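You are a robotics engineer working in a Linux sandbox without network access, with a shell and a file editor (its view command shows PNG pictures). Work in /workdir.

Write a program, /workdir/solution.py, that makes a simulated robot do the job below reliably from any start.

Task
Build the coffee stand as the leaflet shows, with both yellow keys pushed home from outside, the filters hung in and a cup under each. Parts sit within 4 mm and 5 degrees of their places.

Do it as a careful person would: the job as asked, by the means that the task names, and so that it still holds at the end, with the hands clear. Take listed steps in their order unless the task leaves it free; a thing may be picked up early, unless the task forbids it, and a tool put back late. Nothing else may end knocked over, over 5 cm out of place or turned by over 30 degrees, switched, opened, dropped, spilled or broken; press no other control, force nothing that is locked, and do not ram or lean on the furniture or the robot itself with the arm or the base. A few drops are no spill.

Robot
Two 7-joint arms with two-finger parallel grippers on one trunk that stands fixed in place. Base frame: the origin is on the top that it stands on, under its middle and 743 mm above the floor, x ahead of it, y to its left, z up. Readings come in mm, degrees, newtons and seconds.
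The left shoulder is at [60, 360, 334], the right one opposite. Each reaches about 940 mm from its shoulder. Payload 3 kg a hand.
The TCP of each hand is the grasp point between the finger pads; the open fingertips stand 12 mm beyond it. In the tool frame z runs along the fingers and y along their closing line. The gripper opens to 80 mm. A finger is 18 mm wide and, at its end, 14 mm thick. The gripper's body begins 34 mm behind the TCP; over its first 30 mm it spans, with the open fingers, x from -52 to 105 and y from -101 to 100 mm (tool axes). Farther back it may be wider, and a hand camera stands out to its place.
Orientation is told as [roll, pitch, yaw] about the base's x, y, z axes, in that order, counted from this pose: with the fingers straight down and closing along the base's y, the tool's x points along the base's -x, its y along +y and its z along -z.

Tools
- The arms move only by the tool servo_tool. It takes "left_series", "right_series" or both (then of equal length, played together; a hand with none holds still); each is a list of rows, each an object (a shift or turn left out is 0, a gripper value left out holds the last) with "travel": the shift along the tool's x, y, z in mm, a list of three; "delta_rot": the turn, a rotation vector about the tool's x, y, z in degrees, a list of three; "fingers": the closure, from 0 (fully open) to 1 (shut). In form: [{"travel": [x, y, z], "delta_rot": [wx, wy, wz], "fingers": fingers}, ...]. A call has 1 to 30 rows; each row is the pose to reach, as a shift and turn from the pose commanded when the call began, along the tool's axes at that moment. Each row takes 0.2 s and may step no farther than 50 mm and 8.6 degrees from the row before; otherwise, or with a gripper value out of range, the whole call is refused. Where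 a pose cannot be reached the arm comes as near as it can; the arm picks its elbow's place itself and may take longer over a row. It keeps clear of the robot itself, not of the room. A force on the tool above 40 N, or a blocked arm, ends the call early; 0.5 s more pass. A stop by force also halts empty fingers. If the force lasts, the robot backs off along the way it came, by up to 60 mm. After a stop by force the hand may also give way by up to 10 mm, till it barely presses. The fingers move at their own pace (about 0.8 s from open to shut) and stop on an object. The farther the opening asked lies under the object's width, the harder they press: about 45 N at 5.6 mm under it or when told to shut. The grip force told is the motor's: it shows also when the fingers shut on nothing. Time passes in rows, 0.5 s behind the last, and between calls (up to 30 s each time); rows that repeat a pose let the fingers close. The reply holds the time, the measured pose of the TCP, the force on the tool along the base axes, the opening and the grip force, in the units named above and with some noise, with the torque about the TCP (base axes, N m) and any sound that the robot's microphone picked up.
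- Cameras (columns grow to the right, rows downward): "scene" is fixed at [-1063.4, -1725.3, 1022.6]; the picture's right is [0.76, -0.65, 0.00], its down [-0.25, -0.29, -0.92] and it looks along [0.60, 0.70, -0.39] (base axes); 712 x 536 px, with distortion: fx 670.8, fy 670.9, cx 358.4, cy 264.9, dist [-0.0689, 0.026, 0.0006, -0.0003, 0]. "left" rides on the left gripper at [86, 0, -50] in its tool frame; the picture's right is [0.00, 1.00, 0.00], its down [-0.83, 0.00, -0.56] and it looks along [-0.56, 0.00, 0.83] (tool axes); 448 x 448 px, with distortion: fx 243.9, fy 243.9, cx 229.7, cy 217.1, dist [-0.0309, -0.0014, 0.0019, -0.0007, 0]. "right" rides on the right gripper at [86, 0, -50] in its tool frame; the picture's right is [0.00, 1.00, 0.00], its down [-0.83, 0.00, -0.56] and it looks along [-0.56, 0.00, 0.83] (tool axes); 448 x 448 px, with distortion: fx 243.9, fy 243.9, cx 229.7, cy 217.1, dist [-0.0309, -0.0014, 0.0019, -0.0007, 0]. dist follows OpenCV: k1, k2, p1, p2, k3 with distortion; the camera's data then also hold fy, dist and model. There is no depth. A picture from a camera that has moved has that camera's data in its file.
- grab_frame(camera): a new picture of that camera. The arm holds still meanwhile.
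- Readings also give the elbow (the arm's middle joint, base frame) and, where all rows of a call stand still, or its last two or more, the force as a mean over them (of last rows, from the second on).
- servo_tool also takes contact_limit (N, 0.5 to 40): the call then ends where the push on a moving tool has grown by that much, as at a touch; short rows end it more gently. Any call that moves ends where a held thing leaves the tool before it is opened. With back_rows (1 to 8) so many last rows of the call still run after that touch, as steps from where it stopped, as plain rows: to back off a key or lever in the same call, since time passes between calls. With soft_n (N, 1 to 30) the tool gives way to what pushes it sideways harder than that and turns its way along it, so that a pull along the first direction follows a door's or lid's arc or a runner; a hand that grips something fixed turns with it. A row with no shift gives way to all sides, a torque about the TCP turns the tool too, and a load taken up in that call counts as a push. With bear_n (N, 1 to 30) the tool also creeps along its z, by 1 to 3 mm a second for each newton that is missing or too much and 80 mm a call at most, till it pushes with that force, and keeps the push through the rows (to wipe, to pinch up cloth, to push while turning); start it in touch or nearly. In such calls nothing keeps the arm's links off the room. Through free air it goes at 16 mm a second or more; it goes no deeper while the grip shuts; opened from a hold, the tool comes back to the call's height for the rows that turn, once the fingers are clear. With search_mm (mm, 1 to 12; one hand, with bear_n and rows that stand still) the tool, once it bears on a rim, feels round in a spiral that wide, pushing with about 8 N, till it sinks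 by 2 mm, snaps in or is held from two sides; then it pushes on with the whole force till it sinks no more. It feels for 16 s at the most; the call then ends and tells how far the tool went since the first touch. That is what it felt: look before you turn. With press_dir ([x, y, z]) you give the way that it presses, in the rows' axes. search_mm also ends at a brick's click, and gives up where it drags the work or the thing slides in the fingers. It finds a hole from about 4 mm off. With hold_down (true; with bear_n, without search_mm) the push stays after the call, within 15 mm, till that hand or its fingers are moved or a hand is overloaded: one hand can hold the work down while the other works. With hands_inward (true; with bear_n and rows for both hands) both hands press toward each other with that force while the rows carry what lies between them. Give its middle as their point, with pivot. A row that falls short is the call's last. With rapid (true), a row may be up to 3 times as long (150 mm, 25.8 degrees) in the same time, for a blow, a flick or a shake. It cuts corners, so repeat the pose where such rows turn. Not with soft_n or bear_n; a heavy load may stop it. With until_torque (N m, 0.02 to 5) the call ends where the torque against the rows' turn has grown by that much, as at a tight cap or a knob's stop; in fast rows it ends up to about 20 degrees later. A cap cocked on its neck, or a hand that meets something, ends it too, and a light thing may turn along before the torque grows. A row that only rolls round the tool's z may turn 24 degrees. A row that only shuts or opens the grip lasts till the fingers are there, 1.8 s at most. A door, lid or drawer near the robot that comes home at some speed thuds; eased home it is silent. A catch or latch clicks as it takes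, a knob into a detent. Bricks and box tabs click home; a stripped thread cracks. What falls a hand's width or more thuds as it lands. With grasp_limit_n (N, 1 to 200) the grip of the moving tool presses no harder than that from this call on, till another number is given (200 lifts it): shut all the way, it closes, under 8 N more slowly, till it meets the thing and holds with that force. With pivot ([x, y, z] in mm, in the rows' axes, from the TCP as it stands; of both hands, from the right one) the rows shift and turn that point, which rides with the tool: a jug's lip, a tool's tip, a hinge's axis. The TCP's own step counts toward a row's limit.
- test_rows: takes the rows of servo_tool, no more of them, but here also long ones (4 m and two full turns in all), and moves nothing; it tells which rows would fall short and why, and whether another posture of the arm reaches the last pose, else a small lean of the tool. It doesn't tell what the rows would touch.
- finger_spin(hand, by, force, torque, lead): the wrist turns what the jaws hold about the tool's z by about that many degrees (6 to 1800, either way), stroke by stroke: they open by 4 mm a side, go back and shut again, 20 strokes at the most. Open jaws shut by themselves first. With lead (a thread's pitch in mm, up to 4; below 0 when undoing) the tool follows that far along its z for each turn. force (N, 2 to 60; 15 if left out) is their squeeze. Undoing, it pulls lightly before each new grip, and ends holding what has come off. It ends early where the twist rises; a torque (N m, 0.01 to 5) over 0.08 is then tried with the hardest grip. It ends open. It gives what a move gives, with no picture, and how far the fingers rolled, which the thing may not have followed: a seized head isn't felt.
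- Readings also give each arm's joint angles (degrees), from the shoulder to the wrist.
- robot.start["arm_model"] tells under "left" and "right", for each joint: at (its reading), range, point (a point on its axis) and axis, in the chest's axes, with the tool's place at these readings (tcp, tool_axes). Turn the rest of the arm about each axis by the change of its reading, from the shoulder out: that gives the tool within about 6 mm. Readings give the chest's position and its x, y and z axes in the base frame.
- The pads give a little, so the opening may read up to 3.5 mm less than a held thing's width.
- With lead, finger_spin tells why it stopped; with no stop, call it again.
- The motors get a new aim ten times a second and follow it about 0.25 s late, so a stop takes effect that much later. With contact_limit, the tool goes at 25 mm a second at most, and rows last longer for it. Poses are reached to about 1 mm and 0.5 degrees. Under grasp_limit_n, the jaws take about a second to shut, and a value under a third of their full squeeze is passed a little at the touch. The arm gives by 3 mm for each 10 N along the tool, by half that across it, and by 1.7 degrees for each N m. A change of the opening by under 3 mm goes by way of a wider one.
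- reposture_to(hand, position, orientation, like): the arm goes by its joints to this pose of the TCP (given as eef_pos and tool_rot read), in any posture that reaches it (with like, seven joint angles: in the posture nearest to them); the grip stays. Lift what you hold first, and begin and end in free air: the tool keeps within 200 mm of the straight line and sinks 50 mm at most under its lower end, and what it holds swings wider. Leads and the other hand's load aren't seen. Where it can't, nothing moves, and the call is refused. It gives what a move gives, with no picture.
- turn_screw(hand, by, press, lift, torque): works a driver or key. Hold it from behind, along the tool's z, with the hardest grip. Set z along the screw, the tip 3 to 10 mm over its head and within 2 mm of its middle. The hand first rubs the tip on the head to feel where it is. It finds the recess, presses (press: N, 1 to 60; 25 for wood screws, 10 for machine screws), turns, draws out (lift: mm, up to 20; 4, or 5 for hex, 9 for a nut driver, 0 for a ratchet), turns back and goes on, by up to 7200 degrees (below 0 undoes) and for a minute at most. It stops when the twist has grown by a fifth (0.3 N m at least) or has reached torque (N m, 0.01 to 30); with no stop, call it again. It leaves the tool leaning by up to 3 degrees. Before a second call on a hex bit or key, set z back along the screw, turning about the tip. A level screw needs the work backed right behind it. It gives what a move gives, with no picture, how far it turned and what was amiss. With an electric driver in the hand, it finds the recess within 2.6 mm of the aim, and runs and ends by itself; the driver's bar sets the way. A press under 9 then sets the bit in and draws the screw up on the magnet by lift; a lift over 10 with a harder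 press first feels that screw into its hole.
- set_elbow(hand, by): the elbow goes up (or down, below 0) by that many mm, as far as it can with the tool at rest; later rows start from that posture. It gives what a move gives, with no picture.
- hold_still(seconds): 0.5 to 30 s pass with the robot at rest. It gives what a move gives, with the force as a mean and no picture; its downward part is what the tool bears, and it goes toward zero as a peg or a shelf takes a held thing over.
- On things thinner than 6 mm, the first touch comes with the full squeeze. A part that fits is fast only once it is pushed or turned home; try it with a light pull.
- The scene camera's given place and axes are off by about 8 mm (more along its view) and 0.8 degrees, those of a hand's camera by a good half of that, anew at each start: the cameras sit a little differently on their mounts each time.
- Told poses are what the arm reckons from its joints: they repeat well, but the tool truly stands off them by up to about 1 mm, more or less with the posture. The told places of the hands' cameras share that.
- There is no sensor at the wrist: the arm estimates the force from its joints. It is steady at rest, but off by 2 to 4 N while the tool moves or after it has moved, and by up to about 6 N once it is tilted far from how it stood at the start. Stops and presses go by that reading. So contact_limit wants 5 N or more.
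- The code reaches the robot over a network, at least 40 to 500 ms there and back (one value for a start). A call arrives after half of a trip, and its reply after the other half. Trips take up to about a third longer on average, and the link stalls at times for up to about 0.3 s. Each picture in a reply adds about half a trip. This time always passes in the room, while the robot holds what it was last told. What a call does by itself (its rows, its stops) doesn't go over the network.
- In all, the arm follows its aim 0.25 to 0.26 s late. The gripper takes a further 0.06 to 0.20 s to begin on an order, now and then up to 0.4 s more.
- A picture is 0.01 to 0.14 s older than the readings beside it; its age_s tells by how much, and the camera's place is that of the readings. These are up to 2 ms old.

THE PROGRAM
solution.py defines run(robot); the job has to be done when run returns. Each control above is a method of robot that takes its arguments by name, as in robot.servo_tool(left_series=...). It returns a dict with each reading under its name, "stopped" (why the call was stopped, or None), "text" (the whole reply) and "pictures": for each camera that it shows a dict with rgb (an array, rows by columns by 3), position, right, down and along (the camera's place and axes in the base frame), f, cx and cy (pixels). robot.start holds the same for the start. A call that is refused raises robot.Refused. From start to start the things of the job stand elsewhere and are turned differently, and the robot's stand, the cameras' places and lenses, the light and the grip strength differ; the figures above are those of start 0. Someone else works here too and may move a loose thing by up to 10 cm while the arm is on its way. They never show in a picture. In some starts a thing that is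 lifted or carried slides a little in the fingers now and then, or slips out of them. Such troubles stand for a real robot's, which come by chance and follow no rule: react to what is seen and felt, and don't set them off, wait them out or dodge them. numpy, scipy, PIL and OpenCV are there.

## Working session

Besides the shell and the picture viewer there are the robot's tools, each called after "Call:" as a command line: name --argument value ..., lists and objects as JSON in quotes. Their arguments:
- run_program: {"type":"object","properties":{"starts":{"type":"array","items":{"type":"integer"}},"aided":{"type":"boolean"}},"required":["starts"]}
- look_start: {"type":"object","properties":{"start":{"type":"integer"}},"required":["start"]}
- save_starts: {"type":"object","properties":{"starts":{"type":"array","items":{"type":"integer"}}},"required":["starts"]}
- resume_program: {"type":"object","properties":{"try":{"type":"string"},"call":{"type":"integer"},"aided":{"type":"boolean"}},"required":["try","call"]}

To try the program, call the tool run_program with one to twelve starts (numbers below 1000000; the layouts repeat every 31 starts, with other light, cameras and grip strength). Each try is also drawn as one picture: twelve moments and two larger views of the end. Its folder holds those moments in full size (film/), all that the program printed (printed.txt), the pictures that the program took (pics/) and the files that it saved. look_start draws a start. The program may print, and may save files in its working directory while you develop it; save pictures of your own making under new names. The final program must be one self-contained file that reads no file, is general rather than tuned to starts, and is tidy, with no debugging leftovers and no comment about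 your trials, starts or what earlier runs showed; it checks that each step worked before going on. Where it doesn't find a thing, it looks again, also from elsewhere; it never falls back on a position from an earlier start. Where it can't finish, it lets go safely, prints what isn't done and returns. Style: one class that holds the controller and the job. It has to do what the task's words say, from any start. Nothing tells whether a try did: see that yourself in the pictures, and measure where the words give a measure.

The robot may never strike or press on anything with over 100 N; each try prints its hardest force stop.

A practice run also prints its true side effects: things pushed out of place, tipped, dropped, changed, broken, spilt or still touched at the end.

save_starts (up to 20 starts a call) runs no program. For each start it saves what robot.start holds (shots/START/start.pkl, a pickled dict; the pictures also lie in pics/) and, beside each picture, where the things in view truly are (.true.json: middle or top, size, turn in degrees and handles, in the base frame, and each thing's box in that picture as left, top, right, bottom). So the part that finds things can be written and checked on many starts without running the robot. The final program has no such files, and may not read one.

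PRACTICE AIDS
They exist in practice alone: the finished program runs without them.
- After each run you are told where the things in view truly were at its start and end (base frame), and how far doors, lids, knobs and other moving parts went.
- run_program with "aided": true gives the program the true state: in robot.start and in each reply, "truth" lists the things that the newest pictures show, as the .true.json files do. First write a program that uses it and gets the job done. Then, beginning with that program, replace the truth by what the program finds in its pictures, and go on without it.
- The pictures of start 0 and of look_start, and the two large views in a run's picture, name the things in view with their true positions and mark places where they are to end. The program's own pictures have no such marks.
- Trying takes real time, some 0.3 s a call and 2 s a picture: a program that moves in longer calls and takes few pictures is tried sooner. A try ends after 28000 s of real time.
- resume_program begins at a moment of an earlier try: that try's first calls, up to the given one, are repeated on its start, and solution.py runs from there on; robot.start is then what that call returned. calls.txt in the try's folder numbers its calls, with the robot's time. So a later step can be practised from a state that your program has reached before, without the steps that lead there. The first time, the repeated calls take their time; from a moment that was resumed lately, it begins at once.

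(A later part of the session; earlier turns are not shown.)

```bash
cd /workdir; cat t66.py; echo ------; cat t67.py; cat v/o1.txt v/o2.txt | sort -n -s | cut -c1-220
```

```text
import glob,re,numpy as np,sys,ast,pickle
from types import SimpleNamespace
for d in sorted(glob.glob('runs/02[012]_start*/log.txt')):
    L=open(d).read().splitlines(); mv=None
    for i,l in enumerate(L):
        if 'MOVE filter' in l: mv=l; mi=i
        if 'set filter' in l and mv and ' True [' in mv.split('to')[1][:12]:
            m=re.search(r'truth (\[.*?\]) (\[\(.*?\)\]|\[\]) mine (.*)',L[i+1])
            if not m: continue
            F,B=ast.literal_eval(m.group(1)),ast.literal_eval(m.group(2))
            goal=np.array(re.search(r'True \[(.*?)\]',mv).group(1).split(),float)
            F=[f for f in F if f[0][2]>170]
            if not F or not B: continue
            f=min(F,key=lambda f:np.linalg.norm(np.array(f[0][:2])-goal[:2])); b=B[0]
            u=np.array([np.cos(np.radians(b[1])),np.sin(np.radians(b[1]))]); v=np.array([-u[1],u[0]]); r=np.array(f[0][:2])-b[0][:2]
            if r@v<0: u,v=-u,-v
            yaw=(f[1]-np.degrees(np.arctan2(v[1],v[0]))+180)%360-180
            e=(r@v-32.7, r@u-52*np.sign(r@u))
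            s=[x for x in L[mi:i] if 'sits filter' in x]; sk=[re.search(r'sink short \[(.*)\] (.*)',x).groups() for x in L[mi:i] if 'sink short' in x]
            c=int(re.match(r'\[(\d+)',l).group(1))
            print(d[5:8],d[14:16],c,mv.split()[5][0],'out %.1f side %.1f yaw %.0f'%(*e,yaw),'err %.1f'%np.hypot(*e),'mine',s[-1].split()[-2:] if s else '',l.split()[5],len(sk),sk[-1] if sk else '','***'*int(np.hypot(*e)>3))
------
import glob,re,numpy as np,ast
R=[]
for d in sorted(glob.glob('runs/02[012]_start*/log.txt')):
    L=open(d).read().splitlines()
    for i,l in enumerate(L[:-2]):
        if 'sits filter True' in l and 'set filter' not in L[i+2]:
            m=re.search(r'truth (\[.*?\]) (\[\(.*?\)\]|\[\]) mine (.*)',L[i+1])
            if not m: continue
            F,B,M=[ast.literal_eval(m.group(k)) for k in (1,2,3)]
            F=[f for f in F if f[0][2]>170]
            if not F or not B: continue
            b=B[0]; out=[]
            for f in F:
                u=np.array([np.cos(np.radians(b[1])),np.sin(np.radians(b[1]))]); v=np.array([-u[1],u[0]]); r=np.array(f[0][:2])-b[0][:2]
                if r@v<0: u,v=-u,-v
                yaw=(f[1]-np.degrees(np.arctan2(v[1],v[0]))+180)%360-180
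                out.append((round(float(np.hypot(r@v-31.7, r@u-52*np.sign(r@u))),1),round(yaw)))
            R.append((d[5:8],d[14:16],l.split()[0][1:],l.split()[-2],l.split()[-1],out))
import itertools
for k,g in itertools.groupby(R,lambda r:r[:3]):
    g=list(g); print(*k,'mine',sorted((float(x[3]),float(x[4])) for x in g),'true',sorted(g[0][5]))
0 108s 19 [319.   4.] bo:l12/12 cu:r0/0 ba:l0/0 fi:l52/29 skim ra:r50/50 up:l34/34 cu:l0/0 U:l34/56 U:r34/56 C:r0/0 C:l0/0 B:l0/0 K:l0/0 K:l15/15 pl pr fi^r22/65 F:r7/7 fi^l30/72 F:l7/7 skim R:r50/50 pl pr
1 51s 16 [339. -51.] bo:l0/0 cu:r0/0 ke:r20/20 ke:l0/0 ba:l0/0 U:l12/78 U:r34/56 C:r0/0 C:l30/30 B:l0/0 K:r0/0 ke:l20/20 K:l0/0 pr pl F:r52/20 fi^r25/58 F:l7/7 pr pl
2 61s 19 [310.   1.] bo:r0/0 ke:r15/15 ke:r0/0 ba:l0/0 skim ra:r30/30 U:r34/56 U:r34/56 C:r0/0 C:r30/30 B:l0/0 K:l0/0 ke:l15/15 K:r0/0 pr pl fi^r42/72 F:r7/7 fi:r13/10 fi^r30/72 F:l7/7 skim R:r30/30 pr pl
3 104s 20 [317.   4.] bo:r0/0 ke:r0/0 cu:r0/0 ba:l0/0 fi:r13/11 skim ra:r50/50 cu:l0/0 U:l34/56 U:r34/56 C:r15/15 C:r30/30 B:l0/0 K:r0/0 ke:r0/0 K:l0/0 pl pr fi^r17/58 F:r45/45 fi^r41/66 F:r7/7 skim R:r50/50 pl pr
4 145s 25 [313. -11.] bo:l0/0 cu:r15/15 ke:r0/0 cu:r15/15 ke:l0/0 ba:l0/0 up:r12/12 fi:r27/22 skim ra:r30/30 up:r0/0 up:r34/34 U:r12/78 up:r34/34 U:r34/56 C:r0/0 C:r30/30 B:l0/0 K:l0/0 ke:l15/15 K:r0/0 pr pl fi^r23/64 F:
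5 67s 19 [318.  -9.] bo:l0/0 cu:r0/0 ke:l0/0 ba:l0/0 FLY ra:r30/30 U:r34/56 U:l34/56 C:r15/15 C:r30/30 B:l0/0 ke:l40/40 K:l0/0 ke:l20/20 K:r15/15 pl pr fi^r22/72 F:r45/45 fi^r40/71 F:r7/7 skim R:r30/30 pl pr
6 83s 20 [344. -69.] cu:l0/0 ke:l15/15 cu:r0/0 ke:l0/0 fi:r55/56 ba:l0/0 fi:r22/20 skim ra:r15/15 U:l34/56 U:r12/78 C:r15/15 C:l30/30 B:r12/12 K:l0/0 K:l0/0 pl pr F:r30/72 fi:r42/66 fi^r17/58 F:l0/0 skim R:r15/15 pl pr
7 53s 17 [337. -26.] bo:l0/0 cu:r0/0 ke:r0/0 ba:l0/0 fi:r22/13 U:r34/56 U:l34/56 C:r0/0 C:r30/30 B:l0/0 K:r0/0 K:l15/15 pl pr F:r41/66 skim ra:r50/50 fi^r32/72 F:r7/7 skim R:r50/50 pl pr
8 147s 18 [275. 130.] bo:l12/12 cu:l0/0 ke:r0/0 ba:l12/12 fi:l7/18 U:l34/56 U:r34/56 C:r0/0 C:l30/30 B:l24/24 K:r0/0 skim ra:l50/50 K:r15/15 pr pr F:l30/72 fi:r55/56 fi^r17/58 F:l21/21 FLY R:r42/42 pr pr
9 72s 17 [346. -71.] cu:l0/0 ke:r0/0 ba:l0/0 skim ra:r50/50 U:r34/56 U:l34/56 C:l0/0 C:l30/30 bo:l24/24 B:l0/0 K:r0/0 K:r30/30 pl pr skim ra:r50/50 F:r22/64 fi^r33/65 F:l7/7 skim R:r50/50 pl pr
10 145s 24 [318.  12.] bo:l12/12 cu:r0/0 ke:l20/20 ba:l0/0 up:r20/20 fi:r40/21 fi:r52/13 skim ra:r50/50 U:r34/56 U:r34/56 C:r0/0 cu:r30/30 C:l0/0 B:l0/0 K:l15/15 fi:r17/17 skim ra:r30/30 ke:r40/40 K:r0/0 pl pr fi^l20/71 
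11 98s 22 [351. -76.] bo:l0/0 cu:r0/0 ke:r0/0 ke:l0/0 ba:l0/0 fi:r34/33 fi:r20/20 skim ra:r30/30 U:r34/56 up:r34/34 U:r24/66 C:r0/0 C:r30/30 B:l0/0 K:r15/15 ke:r15/15 K:l0/0 pl pr F:r30/72 skim ra:r0/0 fi^r21/64 F:l7/7 s
13 66s 17 [311. -95.] cu:l0/0 ke:r0/0 ba:l0/0 fi:r40/33 skim ra:r50/50 U:r24/66 U:l34/56 C:l0/0 C:r0/0 B:r12/12 K:r0/0 K:l15/15 pl pr fi^r21/65 F:l7/7 fi^r30/72 F:l7/7 skim R:r50/50 pl pr
15 99s 18 [333. -32.] bo:l0/0 ke:r20/20 ba:l0/0 cu:r0/0 FLY ra:r50/50 fi:r48/15 U:r0/90 U:r34/56 C:r0/0 C:l0/0 B:l0/0 K:r15/15 K:l15/15 pl pr fi^l20/71 F:l32/32 fi^r40/73 F:l10/10 skim R:r50/50 pl pr
17 48s 15 [322.  -9.] cu:l0/0 ke:l45/45 ba:l0/0 U:r34/56 U:l34/56 C:l0/0 C:l30/30 B:l24/24 K:l0/0 ke:l40/40 K:l30/30 pr pl F:r32/32 fi:r38/38 fi^r40/73 F:l7/7 pr pl
19 80s 20 [345. -64.] cu:l0/0 ke:r15/15 ke:r15/15 ba:l0/0 fi:r30/20 FLY ra:r50/50 U:r34/56 up:r34/34 U:r12/78 C:r0/0 C:l0/0 B:l0/0 K:r0/0 ke:r0/0 K:l0/0 pr pl fi^r12/65 F:l32/32 fi^r30/72 F:l7/7 skim R:r50/50 pr pl
```

```bash
cd /workdir; cat src/85_hands.py
```

```text
    # ------------------------------------------------------------- taking and setting down

    def reach_in(self, hand, tool, opening, width, beyond=0):
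        """Comes in to a pose by feel and shuts the fingers there; backs off if they don't find that width."""
        try:
            self.glide(hand, tool @ shift(z=-40), 80)
            if self.feel(hand, tool @ shift(z=beyond), speed=10 if beyond else 25) > 3 + beyond:
                raise Setback('the hand met something on its way in')
            if self.set_fingers(hand, 0):
                self.set_fingers(hand, 0)
            if abs(self.opening(hand) + 1 - width) > max(3, width / 14):
                raise Setback('the fingers did not find what they were to hold')
        except Setback:
            self.back_off(hand, opening, tool)
            raise

    def back_off(self, hand, opening, tool):
        """Opens the fingers, and draws the hand back from a pose."""
        self.set_fingers(hand, opening)
        if gap(self.tool(hand), tool)[0] < 20:
            self.slide(hand, self.tool(hand) @ shift(z=-25), 40)
        self.slide(hand, tool @ shift(z=-HOVER))

    def take(self, move):
        """Looks at a thing from close by and closes the fingers on it; tells whether it still lay as planned."""
        hand, thing, chosen = move.hand, move.thing, move.grasp
        self.go(hand, move.taking(), chosen.opening)
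        planned, views = thing.pose, [self.look(hand)]
        if thing.kind == 'filter':
            views += self.glance(hand, (0, 45, 0))
        thing.sure = self.confirm(thing, views)
        tool = thing.pose @ chosen.pose
        if not thing.sure or differ(planned @ chosen.pose, tool, 7, 7):
            return False
        thing.sure = False
        self.reach_in(hand, tool, chosen.opening, chosen.width, 3 if thing.kind == 'base' else 0)
        for other in self.all('filter'):
            touched = other is thing or distance_to([thing], points_of(other), 3).min() <= 2.5
            other.sure &= bool(other.seat) or not touched
        thing.in_hand, thing.seat, thing.pinches, thing.rough = inverse(chosen.pose), None, 0, False
        self.held[hand], self.grip[hand] = thing, self.opening(hand)
        return True

    def lift(self, move):
        hand, start = move.hand, self.tool(move.hand)
        try:
            self.feel(hand, moved(start, move.way[0]), 25)
        finally:
            self.slide(hand, moved(start, move.way[-1]), 80)

    def check_hold(self, hand):
        """Sees how the held thing sits in the fingers; it may have slid down and swung. Returns the view."""
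        thing, view, tool = self.held[hand], self.look(hand), self.tool(hand)
        looks, expected = LOOKS[thing.kind], thing.pose
        gain = 0.19 if thing.kind in ('filter', 'key') else 0.04    # these two fit many poses nearly as well
        self.confirm(thing, [view], dict(filter=GRIPPED, key=SLID).get(thing.kind, HELD), gain=gain)
        doubtful = thing.match < looks.held or gap(thing.pose, expected)[1] > 8
        if doubtful and thing.kind != 'filter' and thing.seen > 30:
            best, down = copy.copy(thing), tool[2, 1] * tool[:3, 1] - UP
            needed = max(thing.match + gain, looks.least + 0.05)
            for drop, swing in itertools.product((0, 8, 16), sorted(range(-60, 61, 12), key=abs)):
                thing.pose = moved(tool @ turn('y', swing) @ thing.in_hand, drop * down)
                self.refit(thing, [view], HELD, 12)
                if thing.match > max(best.match + 0.06, needed) and thing.seen > best.seen / 2:
                    best = copy.copy(thing)
            thing.pose, thing.match = best.pose, best.match
            self.note('!! in-hand search', round(float(best.match), 2), np.round(gap(best.pose, expected), 1))  #DEV
        aside = carry(inverse(thing.pose) @ expected, (0, 0, 10))[1]
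        if thing.kind == 'board' and abs(aside) < 4:    # its round holes keep it from sliding sideways
            thing.pose = thing.pose @ shift(y=aside)
        thing.in_hand = inverse(tool) @ thing.pose
        return view

    def bring(self, hand, placed):
        """The tool's pose that puts the held thing at a pose."""
        return placed @ inverse(self.held[hand].in_hand)

    def release(self, hand, opening):
        self.held[hand] = None
        self.back_off(hand, opening, self.tool(hand))

    def press(self, hand, direction, force, **options):
        """Pushes along a direction with a force for a moment."""
        along = (direction @ self.tool(hand)[:3, :3]).tolist()
        self.act('servo_tool', **{hand + '_series': [{}] * 5}, bear_n=force, press_dir=along, **options)

    def aim(self, move):
        """Looks at the held thing and at the stand; returns the pose that the thing is to reach."""
        view = self.check_hold(move.hand)
        if differ(inverse(move.thing.in_hand), move.grasp.pose, 14, 14):
            raise Setback(f'the {move.thing.kind} has slid in the fingers')
        if move.goal.place is None:
            return move.goal.pose
        return self.intact_stand(view, move.thing.kind) @ move.goal.place

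    def intact_stand(self, view, coming):
        """The stand's pose in a view, if all is in its place for the kind of part that is coming."""
        stand = self.stand_seen([view], STEPS[:4] if coming in ('board', 'key') else ('base', 'board'))
        if stand is None or (coming == 'board' and any(t.seen > 60 and t.match < 0.4 for t in self.all('upright'))):
            self.distrust(STEPS)
            raise Setback('the stand is not as it was')
        return stand

    def short_of(self, hand, placed, direction):
        """How far the held thing still has to go along a direction."""
        return (self.middle(part(self.held[hand].kind, placed)) - self.middle(self.held[hand])) @ direction

    def sink(self, hand, placed, limit, depth, places=AROUND, clear=0):
        """Lowers the held thing by feel, at place after place, till it comes within `depth` of its seat.

        Between two places it is lifted, at least till it is `clear` of its seat by that much.
        """
        for attempt, offset in enumerate(places):
            aimed = moved(placed, self.stand()[:3, :2] @ offset)
            if attempt:
                self.slide(hand, moved(self.tool(hand), max(clear - self.short_of(hand, placed, -UP), 6) * UP), 30)
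                self.slide(hand, self.bring(hand, moved(aimed, self.short_of(hand, placed, -UP) * UP)), 30)
            self.feel(hand, self.bring(hand, moved(aimed, -4 * UP)), limit)
            self.note('sink short', np.round(offset, 1), self.short_of(hand, placed, -UP))  #DEV
            if self.short_of(hand, placed, -UP) < depth:
                return
            if self.short_of(hand, placed, -UP) > 48:
                break
        raise Setback(f'the {self.held[hand].kind} does not go in')

    def plug(self, hand, placed):
        """Feels a tenon into its mortise, or the board onto its tenons, and pushes it home."""
        if self.held[hand].kind == 'upright':
            self.sink(hand, placed, 10, TENON - 6)
        else:       # caught by one tenon only, the board tips and seems to go in
            self.sink(hand, placed, 8, 14, AROUND[:7], 44)
        self.press(hand, -UP, 20)
        if self.short_of(hand, placed, -UP) > 3.5:
            self.press(hand, -UP, 25, search_mm=3)
        self.note('plug short after press', self.short_of(hand, placed, -UP), (self.held[hand].pose - placed)[:3, 3])  #DEV
        if not -5 < self.short_of(hand, placed, -UP) < 3.5:
            raise Setback(f'the {self.held[hand].kind} does not go home')

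    def thread(self, hand, placed, out):
        """Feels for the board with a key's shank, and slides the key along it into the tenon.

        A key that sticks on its way is let go for a moment, so that it can settle.
        """
        self.feel(hand, self.bring(hand, moved(placed, out - 5 * UP)), 6)
        level = self.held[hand].pose[2, 3] - placed[2, 3] + 0.5
        self.slide(hand, self.bring(hand, moved(placed, out + level * UP)))
        home = self.bring(hand, moved(placed, level * UP))
        short = self.feel(hand, home, 9)
        self.note('key level', level, 'short', short)  #DEV
        if 6 < short < 20:
            self.set_fingers(hand, 21)
            self.set_fingers(hand, 0)
            short = self.feel(hand, home, 9)
            self.note('key short again', short)  #DEV
        if short > 12:
            raise Setback('the key does not go in')

    def lay(self, hand, placed, leeway):
        """Lowers the held thing till it rests, which may be early by some leeway."""
        for limit in (6, 9):
            short = self.feel(hand, self.bring(hand, moved(placed, -5 * UP)), limit) - 5
            self.note('down short', short)  #DEV
            if short < 8:
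                return
        if short > leeway:
            raise Setback(f'something is in the way of the {self.held[hand].kind}')

    def insert(self, move, placed):
        """Brings the held part from above its seat into it; returns the seat's pose as last seen."""
        hand, kind, near = move.hand, move.thing.kind, move.goal.way[1]
        self.glide(hand, self.bring(hand, moved(placed, near)), 60)
        placed = self.aim(move)
        self.glide(hand, self.bring(hand, moved(placed, near)), 60)
        if kind == 'cup':
            self.lay(hand, placed, 8)
        elif kind == 'filter':
            self.sink(hand, placed, 6, 8, AROUND[:13])
        elif kind == 'key':
            self.thread(hand, placed, near * [1, 1, 0])
        else:
            self.plug(hand, placed)
        return placed

    def set_down(self, move):
        """Brings the held thing to its goal, lets go, and sees how it stands."""
        hand, thing, goal = move.hand, move.thing, move.goal
        self.go(hand, move.setting)
        above, near = goal.way
        placed, start = self.aim(move), self.tool(hand)
        try:
            self.glide(hand, self.bring(hand, moved(placed, above)), 60)
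            if goal.place is None:
                self.lay(hand, placed, 45)
            else:
                placed = self.insert(move, placed)
        except Setback:
            if self.held[hand] and (depth := self.short_of(hand, moved(placed, near), unit(near))) > 2:
                self.slide(hand, moved(self.tool(hand), depth * unit(near)), 30)
            self.slide(hand, start, 60)
            raise
        self.release(hand, move.grasp.opening)
        views = [self.look(hand)]
        if goal.place is None:
            thing.pose, thing.shifts = goal.after, thing.shifts + 1
            thing.sure = self.confirm(thing, views) and plain(thing) and not differ(thing.pose, goal.after, 12, 10)
        else:
            thing.seat, thing.pose = goal, placed
            thing.sure = self.sits(thing, views)
        self.note('set', thing.kind, thing.sure, np.round(gap(thing.pose, placed), 1))  #DEV

    def change_plan(self, move, goals):
        """A new move for the thing in the hand, as it is held now: to one of the goals, or else to a rest."""
        held = Record(**{**vars(move.grasp), 'pose': inverse(move.thing.in_hand)})
        pickup = Record(thing=move.thing, hand=move.hand, grasp=held, blockers=[], cost=0,
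                        taking=lambda: self.joints(move.hand))
        straight = next(self.moves([pickup], goals, self.besides(move.thing)), None)
        return straight or self.move_aside(move.thing, [pickup])

    def put_away(self, hand):
        """Lowers the held thing, just as it is held, over the clearest spot near by, and lets go."""
        thing, tool = self.held[hand], self.tool(hand)
        load, others = points_of(thing), self.besides(thing)
        offsets = lattice(*[np.arange(-200, 201, 40)] * 2, [-load[:, 2].min()])
        tools = np.array([moved(tool, offset) for offset in offsets])
        rooms = (self.room(self.spread([pose(offset) for offset in offsets], load), others, 60, -99)
                 + self.hand_room(tools, 80, others, -99))
        on_top = self.off_top(self.middle(thing) + offsets) < 20
        reached = self.solve(hand, tools, np.tile(self.joints(hand), (len(tools), 1)), pull=0, rounds=20)[1]
        best = np.argmax(rooms + 100 * on_top + 50 * reached - np.linalg.norm(offsets[:, :2], axis=1) / 20)
        self.feel(hand, moved(tool, offsets[best] * [1, 1, 0]), 10)
        self.feel(hand, moved(self.tool(hand), (offsets[best, 2] - 20) * UP), 8)
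        self.release(hand, 80)
        thing.sure = False

    def deliver(self, move):
        """Sets the held thing down; where that fails, it tries again, and then looks for a rest."""
        hand, goal = move.hand, move.goal
        for attempt in range(5):
            try:
                return self.set_down(move)
            except Setback as setback:
                if not self.held[hand]:
                    raise
                self.note('SETBACK holding', setback)  #DEV
            again = attempt < 2 and self.all('base')[0].sure and (goal.final or goal.place is not None)
            self.failures += [(hand, move.thing.kind, move.grasp.pose)] * (attempt == 2)
            if not (move := self.change_plan(move, [goal] if again else [])):
                break
        self.put_away(hand)
        raise Setback('a thing could not be set down where it should be')

    def skim(self, move):
        """Carries the base or the rack just over the table to its goal."""
        hand, thing, start, goal = move.hand, move.thing, move.thing.pose, move.goal.pose
        try:
            self.slide(hand, moved(self.tool(hand), 9 * UP), 15)
            for share in np.linspace(0, 1, int(gap(start, goal)[0] / 120) + 2)[1:]:
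                if self.slide(hand, self.bring(hand, moved(blend(start, goal, share), 9 * UP)), 22):
                    raise Setback(f'the {thing.kind} was stopped on its way')
            self.feel(hand, self.bring(hand, moved(goal, -2 * UP)), 12, 8)
        finally:
            self.release(hand, move.grasp.opening)
            thing.pose = pose(thing.pose[:3, 3] * [1, 1, 0]) @ turn('z', heading(thing.pose))
        thing.shifts += 1

    def pinch(self, move):
        """Squeezes a key's head against its tenon; the fingers' opening tells that it is home."""
        hand, key, chosen = move.hand, move.thing, move.grasp
        self.go(hand, move.taking(), chosen.opening)
        tool, key.sure = self.intact_stand(self.look(hand), 'key') @ key.seat.place @ chosen.pose, False
        self.reach_in(hand, tool, chosen.opening, chosen.width)
        key.sure = self.opening(hand) < chosen.width + 1.2
        key.pinches, key.rough = key.sure * (key.pinches + 1), False
        self.back_off(hand, chosen.opening, tool)
        if not key.sure:
            raise Setback('the key does not go home')

    def convey(self, move):
        """Brings a thing that has just been taken to its goal."""
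        thing = move.thing
        if thing.kind == 'rack' and self.rack_home is None:
            self.rack_home = thing.pose
        if thing.kind == 'base':
            self.site, self.sited = None, False
            self.skim(move)
            self.sited = True
        elif thing.kind == 'rack' and self.may_skim(move):
            self.skim(move)
        else:
            self.lift(move)
            self.deliver(move)

    def perform(self, move):
        self.note('MOVE', move.thing.kind, move.hand, *(('to', move.goal.side, move.goal.final, move.goal.pose[:3, 3]) if move.goal else ['pinch']), 'cost', round(move.cost, 1), 'w', move.grasp.width)  #DEV
        try:
            if move.goal is None:
                self.pinch(move)
            elif self.take(move):
                self.convey(move)
            else:  #DEV
                self.note('replan')  #DEV
        except Setback:
            self.failures.append((move.hand, move.thing.kind, move.grasp.pose))
            raise
```

```bash
cd /workdir; python3 t66.py; python3 t67.py
```

```text
020 31 599 l out -2.7 side -1.0 yaw 0 err 2.9 mine ['0.8', '1.4'] True 1 ('0 0', '0.74') 
020 31 718 l out -1.7 side 0.0 yaw 0 err 1.7 mine ['2.0', '2.4'] True 1 ('0 0', '-1.19') 
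020 31 826 l out -1.7 side -1.0 yaw -1 err 2.0 mine ['1.4', '1.2'] True 1 ('0 0', '0.06') 
020 34 498 r out -2.6 side 0.5 yaw 1 err 2.6 mine ['1.4', '0.2'] True 1 ('0 0', '-0.32') 
020 34 650 l out 2.2 side -2.6 yaw 2 err 3.4 mine ['4.3', '1.6'] False 1 ('0 0', '3.47') ***
020 34 689 l out -0.8 side -0.5 yaw 1 err 1.0 mine ['1.0', '1.0'] True 1 ('0 0', '1.4') 
020 37 513 l out -2.7 side 1.0 yaw 1 err 2.9 mine ['3.4', '4.2'] False 1 ('0 0', '1.32') 
020 37 592 r out -2.7 side -1.0 yaw 1 err 2.9 mine ['1.0', '1.7'] True 1 ('0 0', '0.19') 
020 41 830 l out -1.9 side 1.5 yaw -1 err 2.4 mine ['1.7', '1.0'] True 1 ('0 0', '0.77') 
020 41 898 l out -4.3 side 1.4 yaw 1 err 4.5 mine ['4.9', '3.5'] False 1 ('0 0', '4.67') ***
020 41 932 l out 2.6 side -0.9 yaw 1 err 2.7 mine ['3.9', '0.7'] False 1 ('0 0', '2.45') 
020 42 536 r out 2.3 side 0.0 yaw 2 err 2.3 mine ['3.6', '1.1'] False 1 ('0 0', '1.47') 
020 42 624 l out -4.7 side -1.0 yaw 0 err 4.8 mine ['4.2', '2.8'] False 1 ('0 0', '-1.51') ***
020 45 1505 l out -2.4 side -2.3 yaw 1 err 3.4 mine ['0.6', '0.3'] True 1 ('0 0', '-0.31') ***
021 36 530 l out -0.7 side 0.0 yaw 0 err 0.7 mine ['1.7', '2.9'] True 1 ('0 0', '-0.85') 
021 36 697 r out -0.7 side 0.0 yaw 0 err 0.7 mine ['2.1', '3.1'] True 1 ('0 0', '0.17') 
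021 45 635 r out -0.3 side 3.7 yaw 1 err 3.7 mine ['5.1', '0.6'] False 1 ('0 0', '2.94') ***
021 45 695 r out 2.0 side 0.2 yaw 0 err 2.0 mine ['3.8', '0.6'] False 1 ('0 0', '2.81') 
021 46 481 l out -0.7 side 0.0 yaw 0 err 0.7 mine ['2.1', '3.5'] True 1 ('0 0', '-0.78') 
021 46 538 r out -2.7 side 0.0 yaw 0 err 2.7 mine ['0.4', '0.9'] True 1 ('0 0', '-0.5') 
021 47 529 l out -4.7 side 1.0 yaw 0 err 4.8 mine ['2.1', '1.9'] True 1 ('0 0', '0.7') ***
021 47 671 l out -1.7 side 1.0 yaw 0 err 2.0 mine ['2.7', '2.6'] True 1 ('0 0', '-0.59') 
021 50 437 l out -1.0 side -0.9 yaw 0 err 1.4 mine ['2.2', '2.5'] True 1 ('0 0', '0.53') 
021 50 581 r out -3.2 side 0.6 yaw 0 err 3.2 mine ['1.1', '1.7'] True 1 ('0 0', '-0.03') ***
021 53 732 r out 2.2 side -2.7 yaw 2 err 3.5 mine ['4.2', '0.3'] False 4 ('-1.1  1.9', '-0.1') ***
021 53 768 l out -0.9 side -0.9 yaw 0 err 1.3 mine ['0.8', '1.2'] True 1 ('0 0', '-0.5') 
021 53 898 l out -3.3 side 0.2 yaw 0 err 3.3 mine ['2.1', '1.5'] True 1 ('0 0', '0.19') ***
021 55 573 l out -0.8 side 0.5 yaw 0 err 1.0 mine ['10.2', '14.7'] False 1 ('0 0', '0.13') 
021 55 665 l out -1.6 side 0.6 yaw 0 err 1.7 mine ['6.5', '10.0'] False 1 ('0 0', '0.85') 
021 57 580 r out -1.7 side 0.0 yaw 0 err 1.7 mine ['0.7', '0.5'] True 1 ('0 0', '-0.52') 
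021 57 639 l out -1.7 side -1.0 yaw 0 err 2.0 mine ['0.4', '1.2'] True 1 ('0 0', '0.25') 
021 58 458 l out -0.7 side 0.0 yaw 1 err 0.7 mine ['2.5', '3.5'] True 1 ('0 0', '-1.38') 
021 58 556 l out -2.7 side 0.0 yaw 0 err 2.7 mine ['2.2', '2.6'] True 1 ('0 0', '-0.73') 
021 60 503 l out -2.7 side -1.0 yaw 0 err 2.9 mine ['1.6', '1.1'] True 1 ('0 0', '-1.47') 
021 60 649 l out -1.7 side 0.0 yaw 0 err 1.7 mine ['2.3', '2.2'] True 1 ('0 0', '-0.67') 
021 61 431 r out -1.7 side 0.0 yaw 0 err 1.7 mine ['3.3', '3.3'] True 1 ('0 0', '-1.1') 
021 61 486 l out -0.7 side 0.0 yaw 0 err 0.7 mine ['1.3', '1.8'] True 1 ('0 0', '-0.38') 
022 62 515 l out 2.3 side -2.0 yaw 1 err 3.0 mine ['3.8', '6.2'] False 1 ('0 0', '2.9') ***
022 62 616 l out 0.3 side -4.0 yaw 11 err 4.0 mine  False 0  ***
022 62 677 l out 0.3 side -4.0 yaw 11 err 4.0 mine  False 0  ***
022 62 739 l out -3.7 side 1.0 yaw 0 err 3.8 mine ['4.3', '3.1'] False 1 ('0 0', '2.34') ***
022 62 772 l out -1.7 side 1.0 yaw 0 err 2.0 mine ['2.8', '3.3'] True 1 ('0 0', '-1.19') 
022 62 873 r out -1.7 side 1.0 yaw 0 err 2.0 mine ['3.7', '3.8'] False 1 ('0 0', '0.65') 
022 63 529 r out -2.7 side -5.0 yaw 9 err 5.7 mine ['7.0', '6.2'] False 1 ('0 0', '-0.27') ***
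022 63 564 l out -0.7 side 1.0 yaw 1 err 1.2 mine ['2.0', '3.5'] True 1 ('0 0', '-1.13') 
022 63 622 l out -1.7 side -1.0 yaw 0 err 2.0 mine ['0.7', '0.7'] True 1 ('0 0', '-0.42') 
022 64 566 l out -2.7 side 0.0 yaw 0 err 2.7 mine ['1.5', '2.2'] True 1 ('0 0', '-0.25') 
022 64 627 l out -1.7 side -2.0 yaw 0 err 2.6 mine ['1.7', '0.9'] True 1 ('0 0', '-0.53') 
022 65 680 l out -3.6 side -0.5 yaw 1 err 3.6 mine ['5.8', '3.3'] False 1 ('0 0', '3.24') ***
022 65 744 l out -1.8 side -0.5 yaw 0 err 1.9 mine ['2.0', '2.9'] True 1 ('0 0', '-0.08') 
022 65 837 l out -3.6 side 0.5 yaw 0 err 3.6 mine ['2.8', '0.3'] True 1 ('0 0', '2.18') ***
022 65 885 l out 2.4 side -0.6 yaw 1 err 2.5 mine ['0.5', '3.7'] False 1 ('0 0', '-0.9') 
022 66 665 l out -1.8 side 0.5 yaw 0 err 1.9 mine ['1.7', '1.9'] True 1 ('0 0', '-0.78') 
022 66 728 r out -1.8 side 0.5 yaw 0 err 1.9 mine  False 0  
022 66 817 r out -2.8 side 0.5 yaw 1 err 2.8 mine  False 1 ('0 0', '95.78') 
022 66 883 l out -3.6 side 0.5 yaw 0 err 3.6 mine ['1.8', '0.9'] True 1 ('0 0', '-0.8') ***
022 67 916 r out -2.7 side 2.0 yaw 0 err 3.4 mine ['1.6', '0.8'] True 1 ('0 0', '-0.92') ***
022 67 1011 r out -0.7 side 1.0 yaw 0 err 1.2 mine ['1.4', '0.3'] True 1 ('0 0', '-0.8') 
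022 68 480 r out 1.3 side 0.0 yaw 2 err 1.3 mine ['3.7', '0.7'] False 1 ('0 0', '1.15') 
022 68 547 l out -1.7 side 0.0 yaw 1 err 1.7 mine ['1.0', '0.7'] True 1 ('0 0', '0.17') 
022 69 442 r out 1.3 side -1.0 yaw 3 err 1.6 mine ['4.2', '1.2'] False 1 ('0 0', '2.02') 
022 69 497 r out 1.3 side 2.0 yaw -1 err 2.4 mine ['1.1', '3.7'] False 1 ('0 0', '-1.16') 
022 69 579 l out -1.7 side -1.0 yaw 0 err 2.0 mine ['0.4', '0.3'] True 1 ('0 0', '0.05') 
022 70 409 r out -2.3 side 1.2 yaw 4 err 2.6 mine ['2.3', '1.9'] True 2 ('2.2 0. ', '0.4') 
022 70 517 l out -0.5 side -6.3 yaw 4 err 6.3 mine ['10.6', '6.6'] False 11 ('-3.4 -2. ', '6.98') ***
022 70 633 r out -1.3 side 0.0 yaw 0 err 1.3 mine ['0.5', '0.5'] True 1 ('0 0', '-0.46') 
022 70 683 r out -1.0 side 0.7 yaw 0 err 1.2 mine ['0.7', '0.4'] True 1 ('0 0', '0.31') 
022 72 589 r out -2.0 side -0.5 yaw -1 err 2.0 mine ['2.7', '3.8'] False 1 ('0 0', '-0.18') 
022 72 665 l out -2.0 side -0.5 yaw -1 err 2.0 mine  False 0  
022 72 730 l out -2.0 side -0.5 yaw -1 err 2.0 mine  False 0  
022 72 788 l out 2.7 side -4.4 yaw 11 err 5.1 mine  False 0  ***
022 72 855 l out 2.7 side -4.4 yaw 11 err 5.1 mine  False 0  ***
022 72 917 l out -2.3 side -1.2 yaw 0 err 2.7 mine ['3.7', '3.6'] False 1 ('0 0', '-0.78') 
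022 72 1023 r out 1.9 side -1.3 yaw 0 err 2.3 mine ['2.2', '0.6'] True 1 ('0 0', '-1.72') 
022 73 653 r out -0.7 side 11.0 yaw -16 err 11.0 mine ['12.1', '17.0'] False 1 ('0 0', '7.39') ***
022 73 688 l out -3.7 side -2.0 yaw -1 err 4.2 mine ['5.8', '3.8'] False 1 ('0 0', '0.66') ***
022 73 721 l out -1.7 side 1.0 yaw 1 err 2.0 mine ['3.0', '3.5'] True 1 ('0 0', '-0.6') 
022 73 806 l out -1.7 side 1.0 yaw 0 err 2.0 mine ['1.9', '2.6'] True 1 ('0 0', '-0.75') 
022 80 563 r out -2.8 side 2.3 yaw -1 err 3.6 mine ['1.0', '0.9'] True 1 ('0 0', '-1.01') ***
022 80 653 l out -2.2 side -0.8 yaw 0 err 2.3 mine ['2.4', '2.6'] True 1 ('0 0', '3.61') 
022 80 756 r out -1.2 side -0.1 yaw 0 err 1.2 mine ['2.1', '2.5'] True 1 ('0 0', '-1.25') 
020 31 753 mine [(2.0, 1.0), (4.3, 1.4)] true [(0.7, 0), (3.7, 0)]
020 31 761 mine [(3.7, 1.1)] true [(0.7, 0), (3.7, 0)]
020 31 792 mine [(2.6, 0.9), (4.7, 1.0)] true [(0.7, 0), (3.7, 0)]
020 31 799 mine [(4.9, 1.9)] true [(0.7, 0), (3.7, 0)]
020 31 838 mine [(2.0, 0.9), (3.4, 1.8)] true [(0.7, 0), (1.2, -1)]
020 34 662 mine [(4.0, 2.4)] true [(1.7, 1), (4.1, 2)]
020 34 704 mine [(1.1, 1.4), (1.3, 1.2)] true [(0.6, 1), (1.7, 1)]
020 37 526 mine [(2.4, 0.8)] true [(2.0, 1)]
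020 37 624 mine [(2.7, 1.1), (3.0, 1.1)] true [(2.0, 1), (2.0, 1)]
020 41 868 mine [(1.9, 1.5)] true [(1.7, -1), (10.8, -21)]
020 41 908 mine [(4.1, 1.3)] true [(1.7, -1), (3.6, 1)]
020 41 942 mine [(3.0, 1.3)] true [(1.0, -1), (3.7, 1)]
020 41 977 mine [(1.8, 1.2), (2.7, 1.5)] true [(1.0, -1), (3.7, 1)]
020 42 545 mine [(2.9, 2.1)] true [(3.3, 2)]
020 42 634 mine [(4.2, 1.3)] true [(2.7, -3), (3.8, 0)]
020 42 667 mine [(3.5, 3.5), (3.7, 1.2)] true [(2.7, -3), (3.8, 0)]
020 42 675 mine [(3.6, 1.0), (3.7, 3.2)] true [(2.7, -3), (3.8, 0)]
020 42 684 mine [(3.1, 3.0)] true [(2.7, -3), (3.8, 0)]
020 42 693 mine [(3.1, 3.2), (3.6, 1.1)] true [(2.7, -3), (3.8, 0)]
020 42 701 mine [(3.4, 1.1)] true [(2.7, -3), (3.8, 0)]
020 42 710 mine [(3.3, 3.2), (3.6, 1.2)] true [(2.7, -3), (3.8, 0)]
020 42 718 mine [(3.6, 1.3)] true [(2.7, -3), (3.8, 0)]
021 36 733 mine [(1.7, 0.9), (1.9, 1.0)] true [(0.3, 0), (0.3, 0)]
021 45 643 mine [(3.2, 1.7)] true [(3.8, 1)]
021 45 714 mine [(2.0, 1.2)] true [(3.0, 0), (3.8, 1)]
021 45 731 mine [(1.9, 1.3), (3.4, 1.8)] true [(3.0, 0), (3.8, 1)]
021 46 578 mine [(0.7, 1.1), (1.6, 1.0)] true [(0.3, 0), (1.7, 0)]
021 47 639 mine [(5.6, 7.3)] true [(3.1, 0), (11.0, 18)]
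021 47 709 mine [(2.1, 0.9), (3.5, 1.0)] true [(1.2, 0), (3.1, 0)]
021 50 623 mine [(1.0, 0.8), (1.6, 0.9)] true [(0.9, 0), (2.3, 0)]
021 53 741 mine [(3.6, 2.0)] true [(4.2, 2)]
021 53 947 mine [(1.2, 1.1), (2.2, 0.9)] true [(0.9, 0), (2.3, 0)]
021 55 586 mine [(2.1, 2.2)] true [(0.6, 0)]
021 55 674 mine [(2.0, 1.1)] true [(0.6, 0), (0.8, 0)]
021 55 716 mine [(1.2, 1.0), (1.6, 1.1)] true [(0.6, 0), (0.8, 0)]
021 57 654 mine [(0.4, 1.0), (1.0, 1.1)] true [(0.7, 0), (1.2, 0)]
021 58 598 mine [(2.7, 1.4), (3.1, 0.7)] true [(1.7, 0), (4.3, -12)]
021 60 686 mine [(1.7, 1.0), (2.6, 1.4)] true [(0.7, 0), (2.0, 0)]
021 60 719 mine [(1.6, 1.0), (2.3, 0.8)] true [(1.2, 0), (1.7, 0)]
021 61 498 mine [(1.0, 0.8), (1.9, 0.9)] true [(0.3, 0), (0.7, 0)]
022 62 524 mine [(3.5, 1.4)] true [(3.9, 1)]
022 62 748 mine [(4.2, 1.2)] true [(2.9, 0), (4.2, 11)]
022 62 839 mine [(1.7, 0.9), (4.1, 11.1)] true [(1.2, 0), (4.2, 11)]
022 62 846 mine [(4.0, 11.0)] true [(1.2, 0), (4.2, 11)]
022 62 885 mine [(1.7, 1.0)] true [(1.2, 0), (1.2, 0)]
022 62 898 mine [(1.9, 0.8), (1.9, 0.9)] true [(1.2, 0), (1.2, 0)]
022 63 538 mine [(5.2, 8.7)] true [(5.3, 9)]
022 63 663 mine [(1.4, 1.6), (1.7, 1.3)] true [(1.0, 1), (1.2, 0)]
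022 64 698 mine [(1.7, 0.9), (3.5, 1.4)] true [(1.7, 0), (2.1, 0)]
022 65 689 mine [(3.5, 1.0)] true [(2.7, 1)]
022 65 803 mine [(2.0, 1.2), (4.4, 1.6)] true [(1.0, 0), (2.7, 1)]
022 65 810 mine [(4.1, 1.0)] true [(1.0, 0), (2.7, 1)]
022 65 851 mine [(2.0, 1.2), (4.1, 1.2)] true [(1.0, 0), (2.6, 0)]
022 65 858 mine [(4.2, 0.8)] true [(1.0, 0), (2.6, 0)]
022 65 895 mine [(2.1, 1.1)] true [(0.6, 0), (3.4, 1)]
022 65 908 mine [(1.6, 1.0), (2.3, 1.2)] true [(0.6, 0), (3.4, 1)]
022 66 924 mine [(2.5, 0.8), (3.2, 1.6)] true [(1.9, 1), (2.7, 0)]
022 67 1074 mine [(1.6, 1.1), (2.4, 1.0)] true [(0.3, 0), (2.0, 1)]
022 68 489 mine [(2.0, 2.2)] true [(2.3, 2)]
022 68 611 mine [(1.3, 1.2), (2.5, 2.2)] true [(0.7, 1), (2.3, 2)]
022 69 451 mine [(2.8, 2.7)] true [(2.5, 3)]
022 69 507 mine [(3.2, 1.3)] true [(3.0, -1), (4.6, 7)]
022 69 545 mine [(2.6, 1.7), (5.1, 6.9)] true [(3.0, -1), (5.5, 7)]
022 69 552 mine [(5.3, 6.8)] true [(3.0, -1), (5.5, 7)]
022 69 593 mine [(1.2, 1.0), (3.9, 1.3)] true [(1.2, 0), (3.0, -1)]
022 69 601 mine [(3.1, 1.4)] true [(1.2, 0), (3.0, -1)]
022 69 614 mine [(1.1, 1.1), (3.1, 1.3)] true [(1.2, 0), (3.0, -1)]
022 70 525 mine [(5.1, 3.6)] true [(2.7, 2), (6.3, 4)]
022 70 585 mine [(4.8, 2.9), (4.9, 3.9)] true [(2.7, 2), (5.4, 4)]
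022 70 597 mine [(2.8, 2.3), (5.9, 3.7)] true [(2.7, 2), (5.4, 4)]
022 70 607 mine [(5.7, 3.5)] true [(2.7, 2), (5.4, 4)]
022 70 648 mine [(1.6, 1.2), (4.9, 2.9)] true [(0.3, 0), (2.7, 2)]
022 70 660 mine [(3.6, 2.5)] true [(0.3, 0), (2.7, 2)]
022 70 697 mine [(1.4, 0.9), (1.6, 1.2)] true [(0.3, 0), (0.7, 0)]
022 72 599 mine [(1.0, 0.6)] true [(1.1, -1)]
022 72 928 mine [(2.1, 1.3)] true [(1.8, 0), (5.7, 11)]
022 72 992 mine [(2.0, 1.3), (4.9, 11.1)] true [(2.7, 0), (5.7, 12)]
022 72 1001 mine [(5.3, 10.9)] true [(2.7, 0), (5.7, 12)]
022 72 1040 mine [(1.4, 1.9), (1.9, 1.3)] true [(2.7, 0), (3.2, 0)]
022 73 662 mine [(11.6, 15.8)] true [(11.0, -16)]
022 73 697 mine [(4.4, 1.4)] true [(3.4, -1)]
022 73 878 mine [(2.8, 1.4), (3.2, 2.3)] true [(1.2, 0), (2.1, 1)]
022 80 721 mine [(1.2, 0.8), (3.8, 1.4)] true [(1.4, 0), (2.9, -1)]
022 80 732 mine [(4.7, 2.3)] true [(1.4, 0), (2.9, -1)]
022 80 771 mine [(1.3, 0.8), (1.3, 1.1)] true [(0.2, 0), (1.4, 0)]
```

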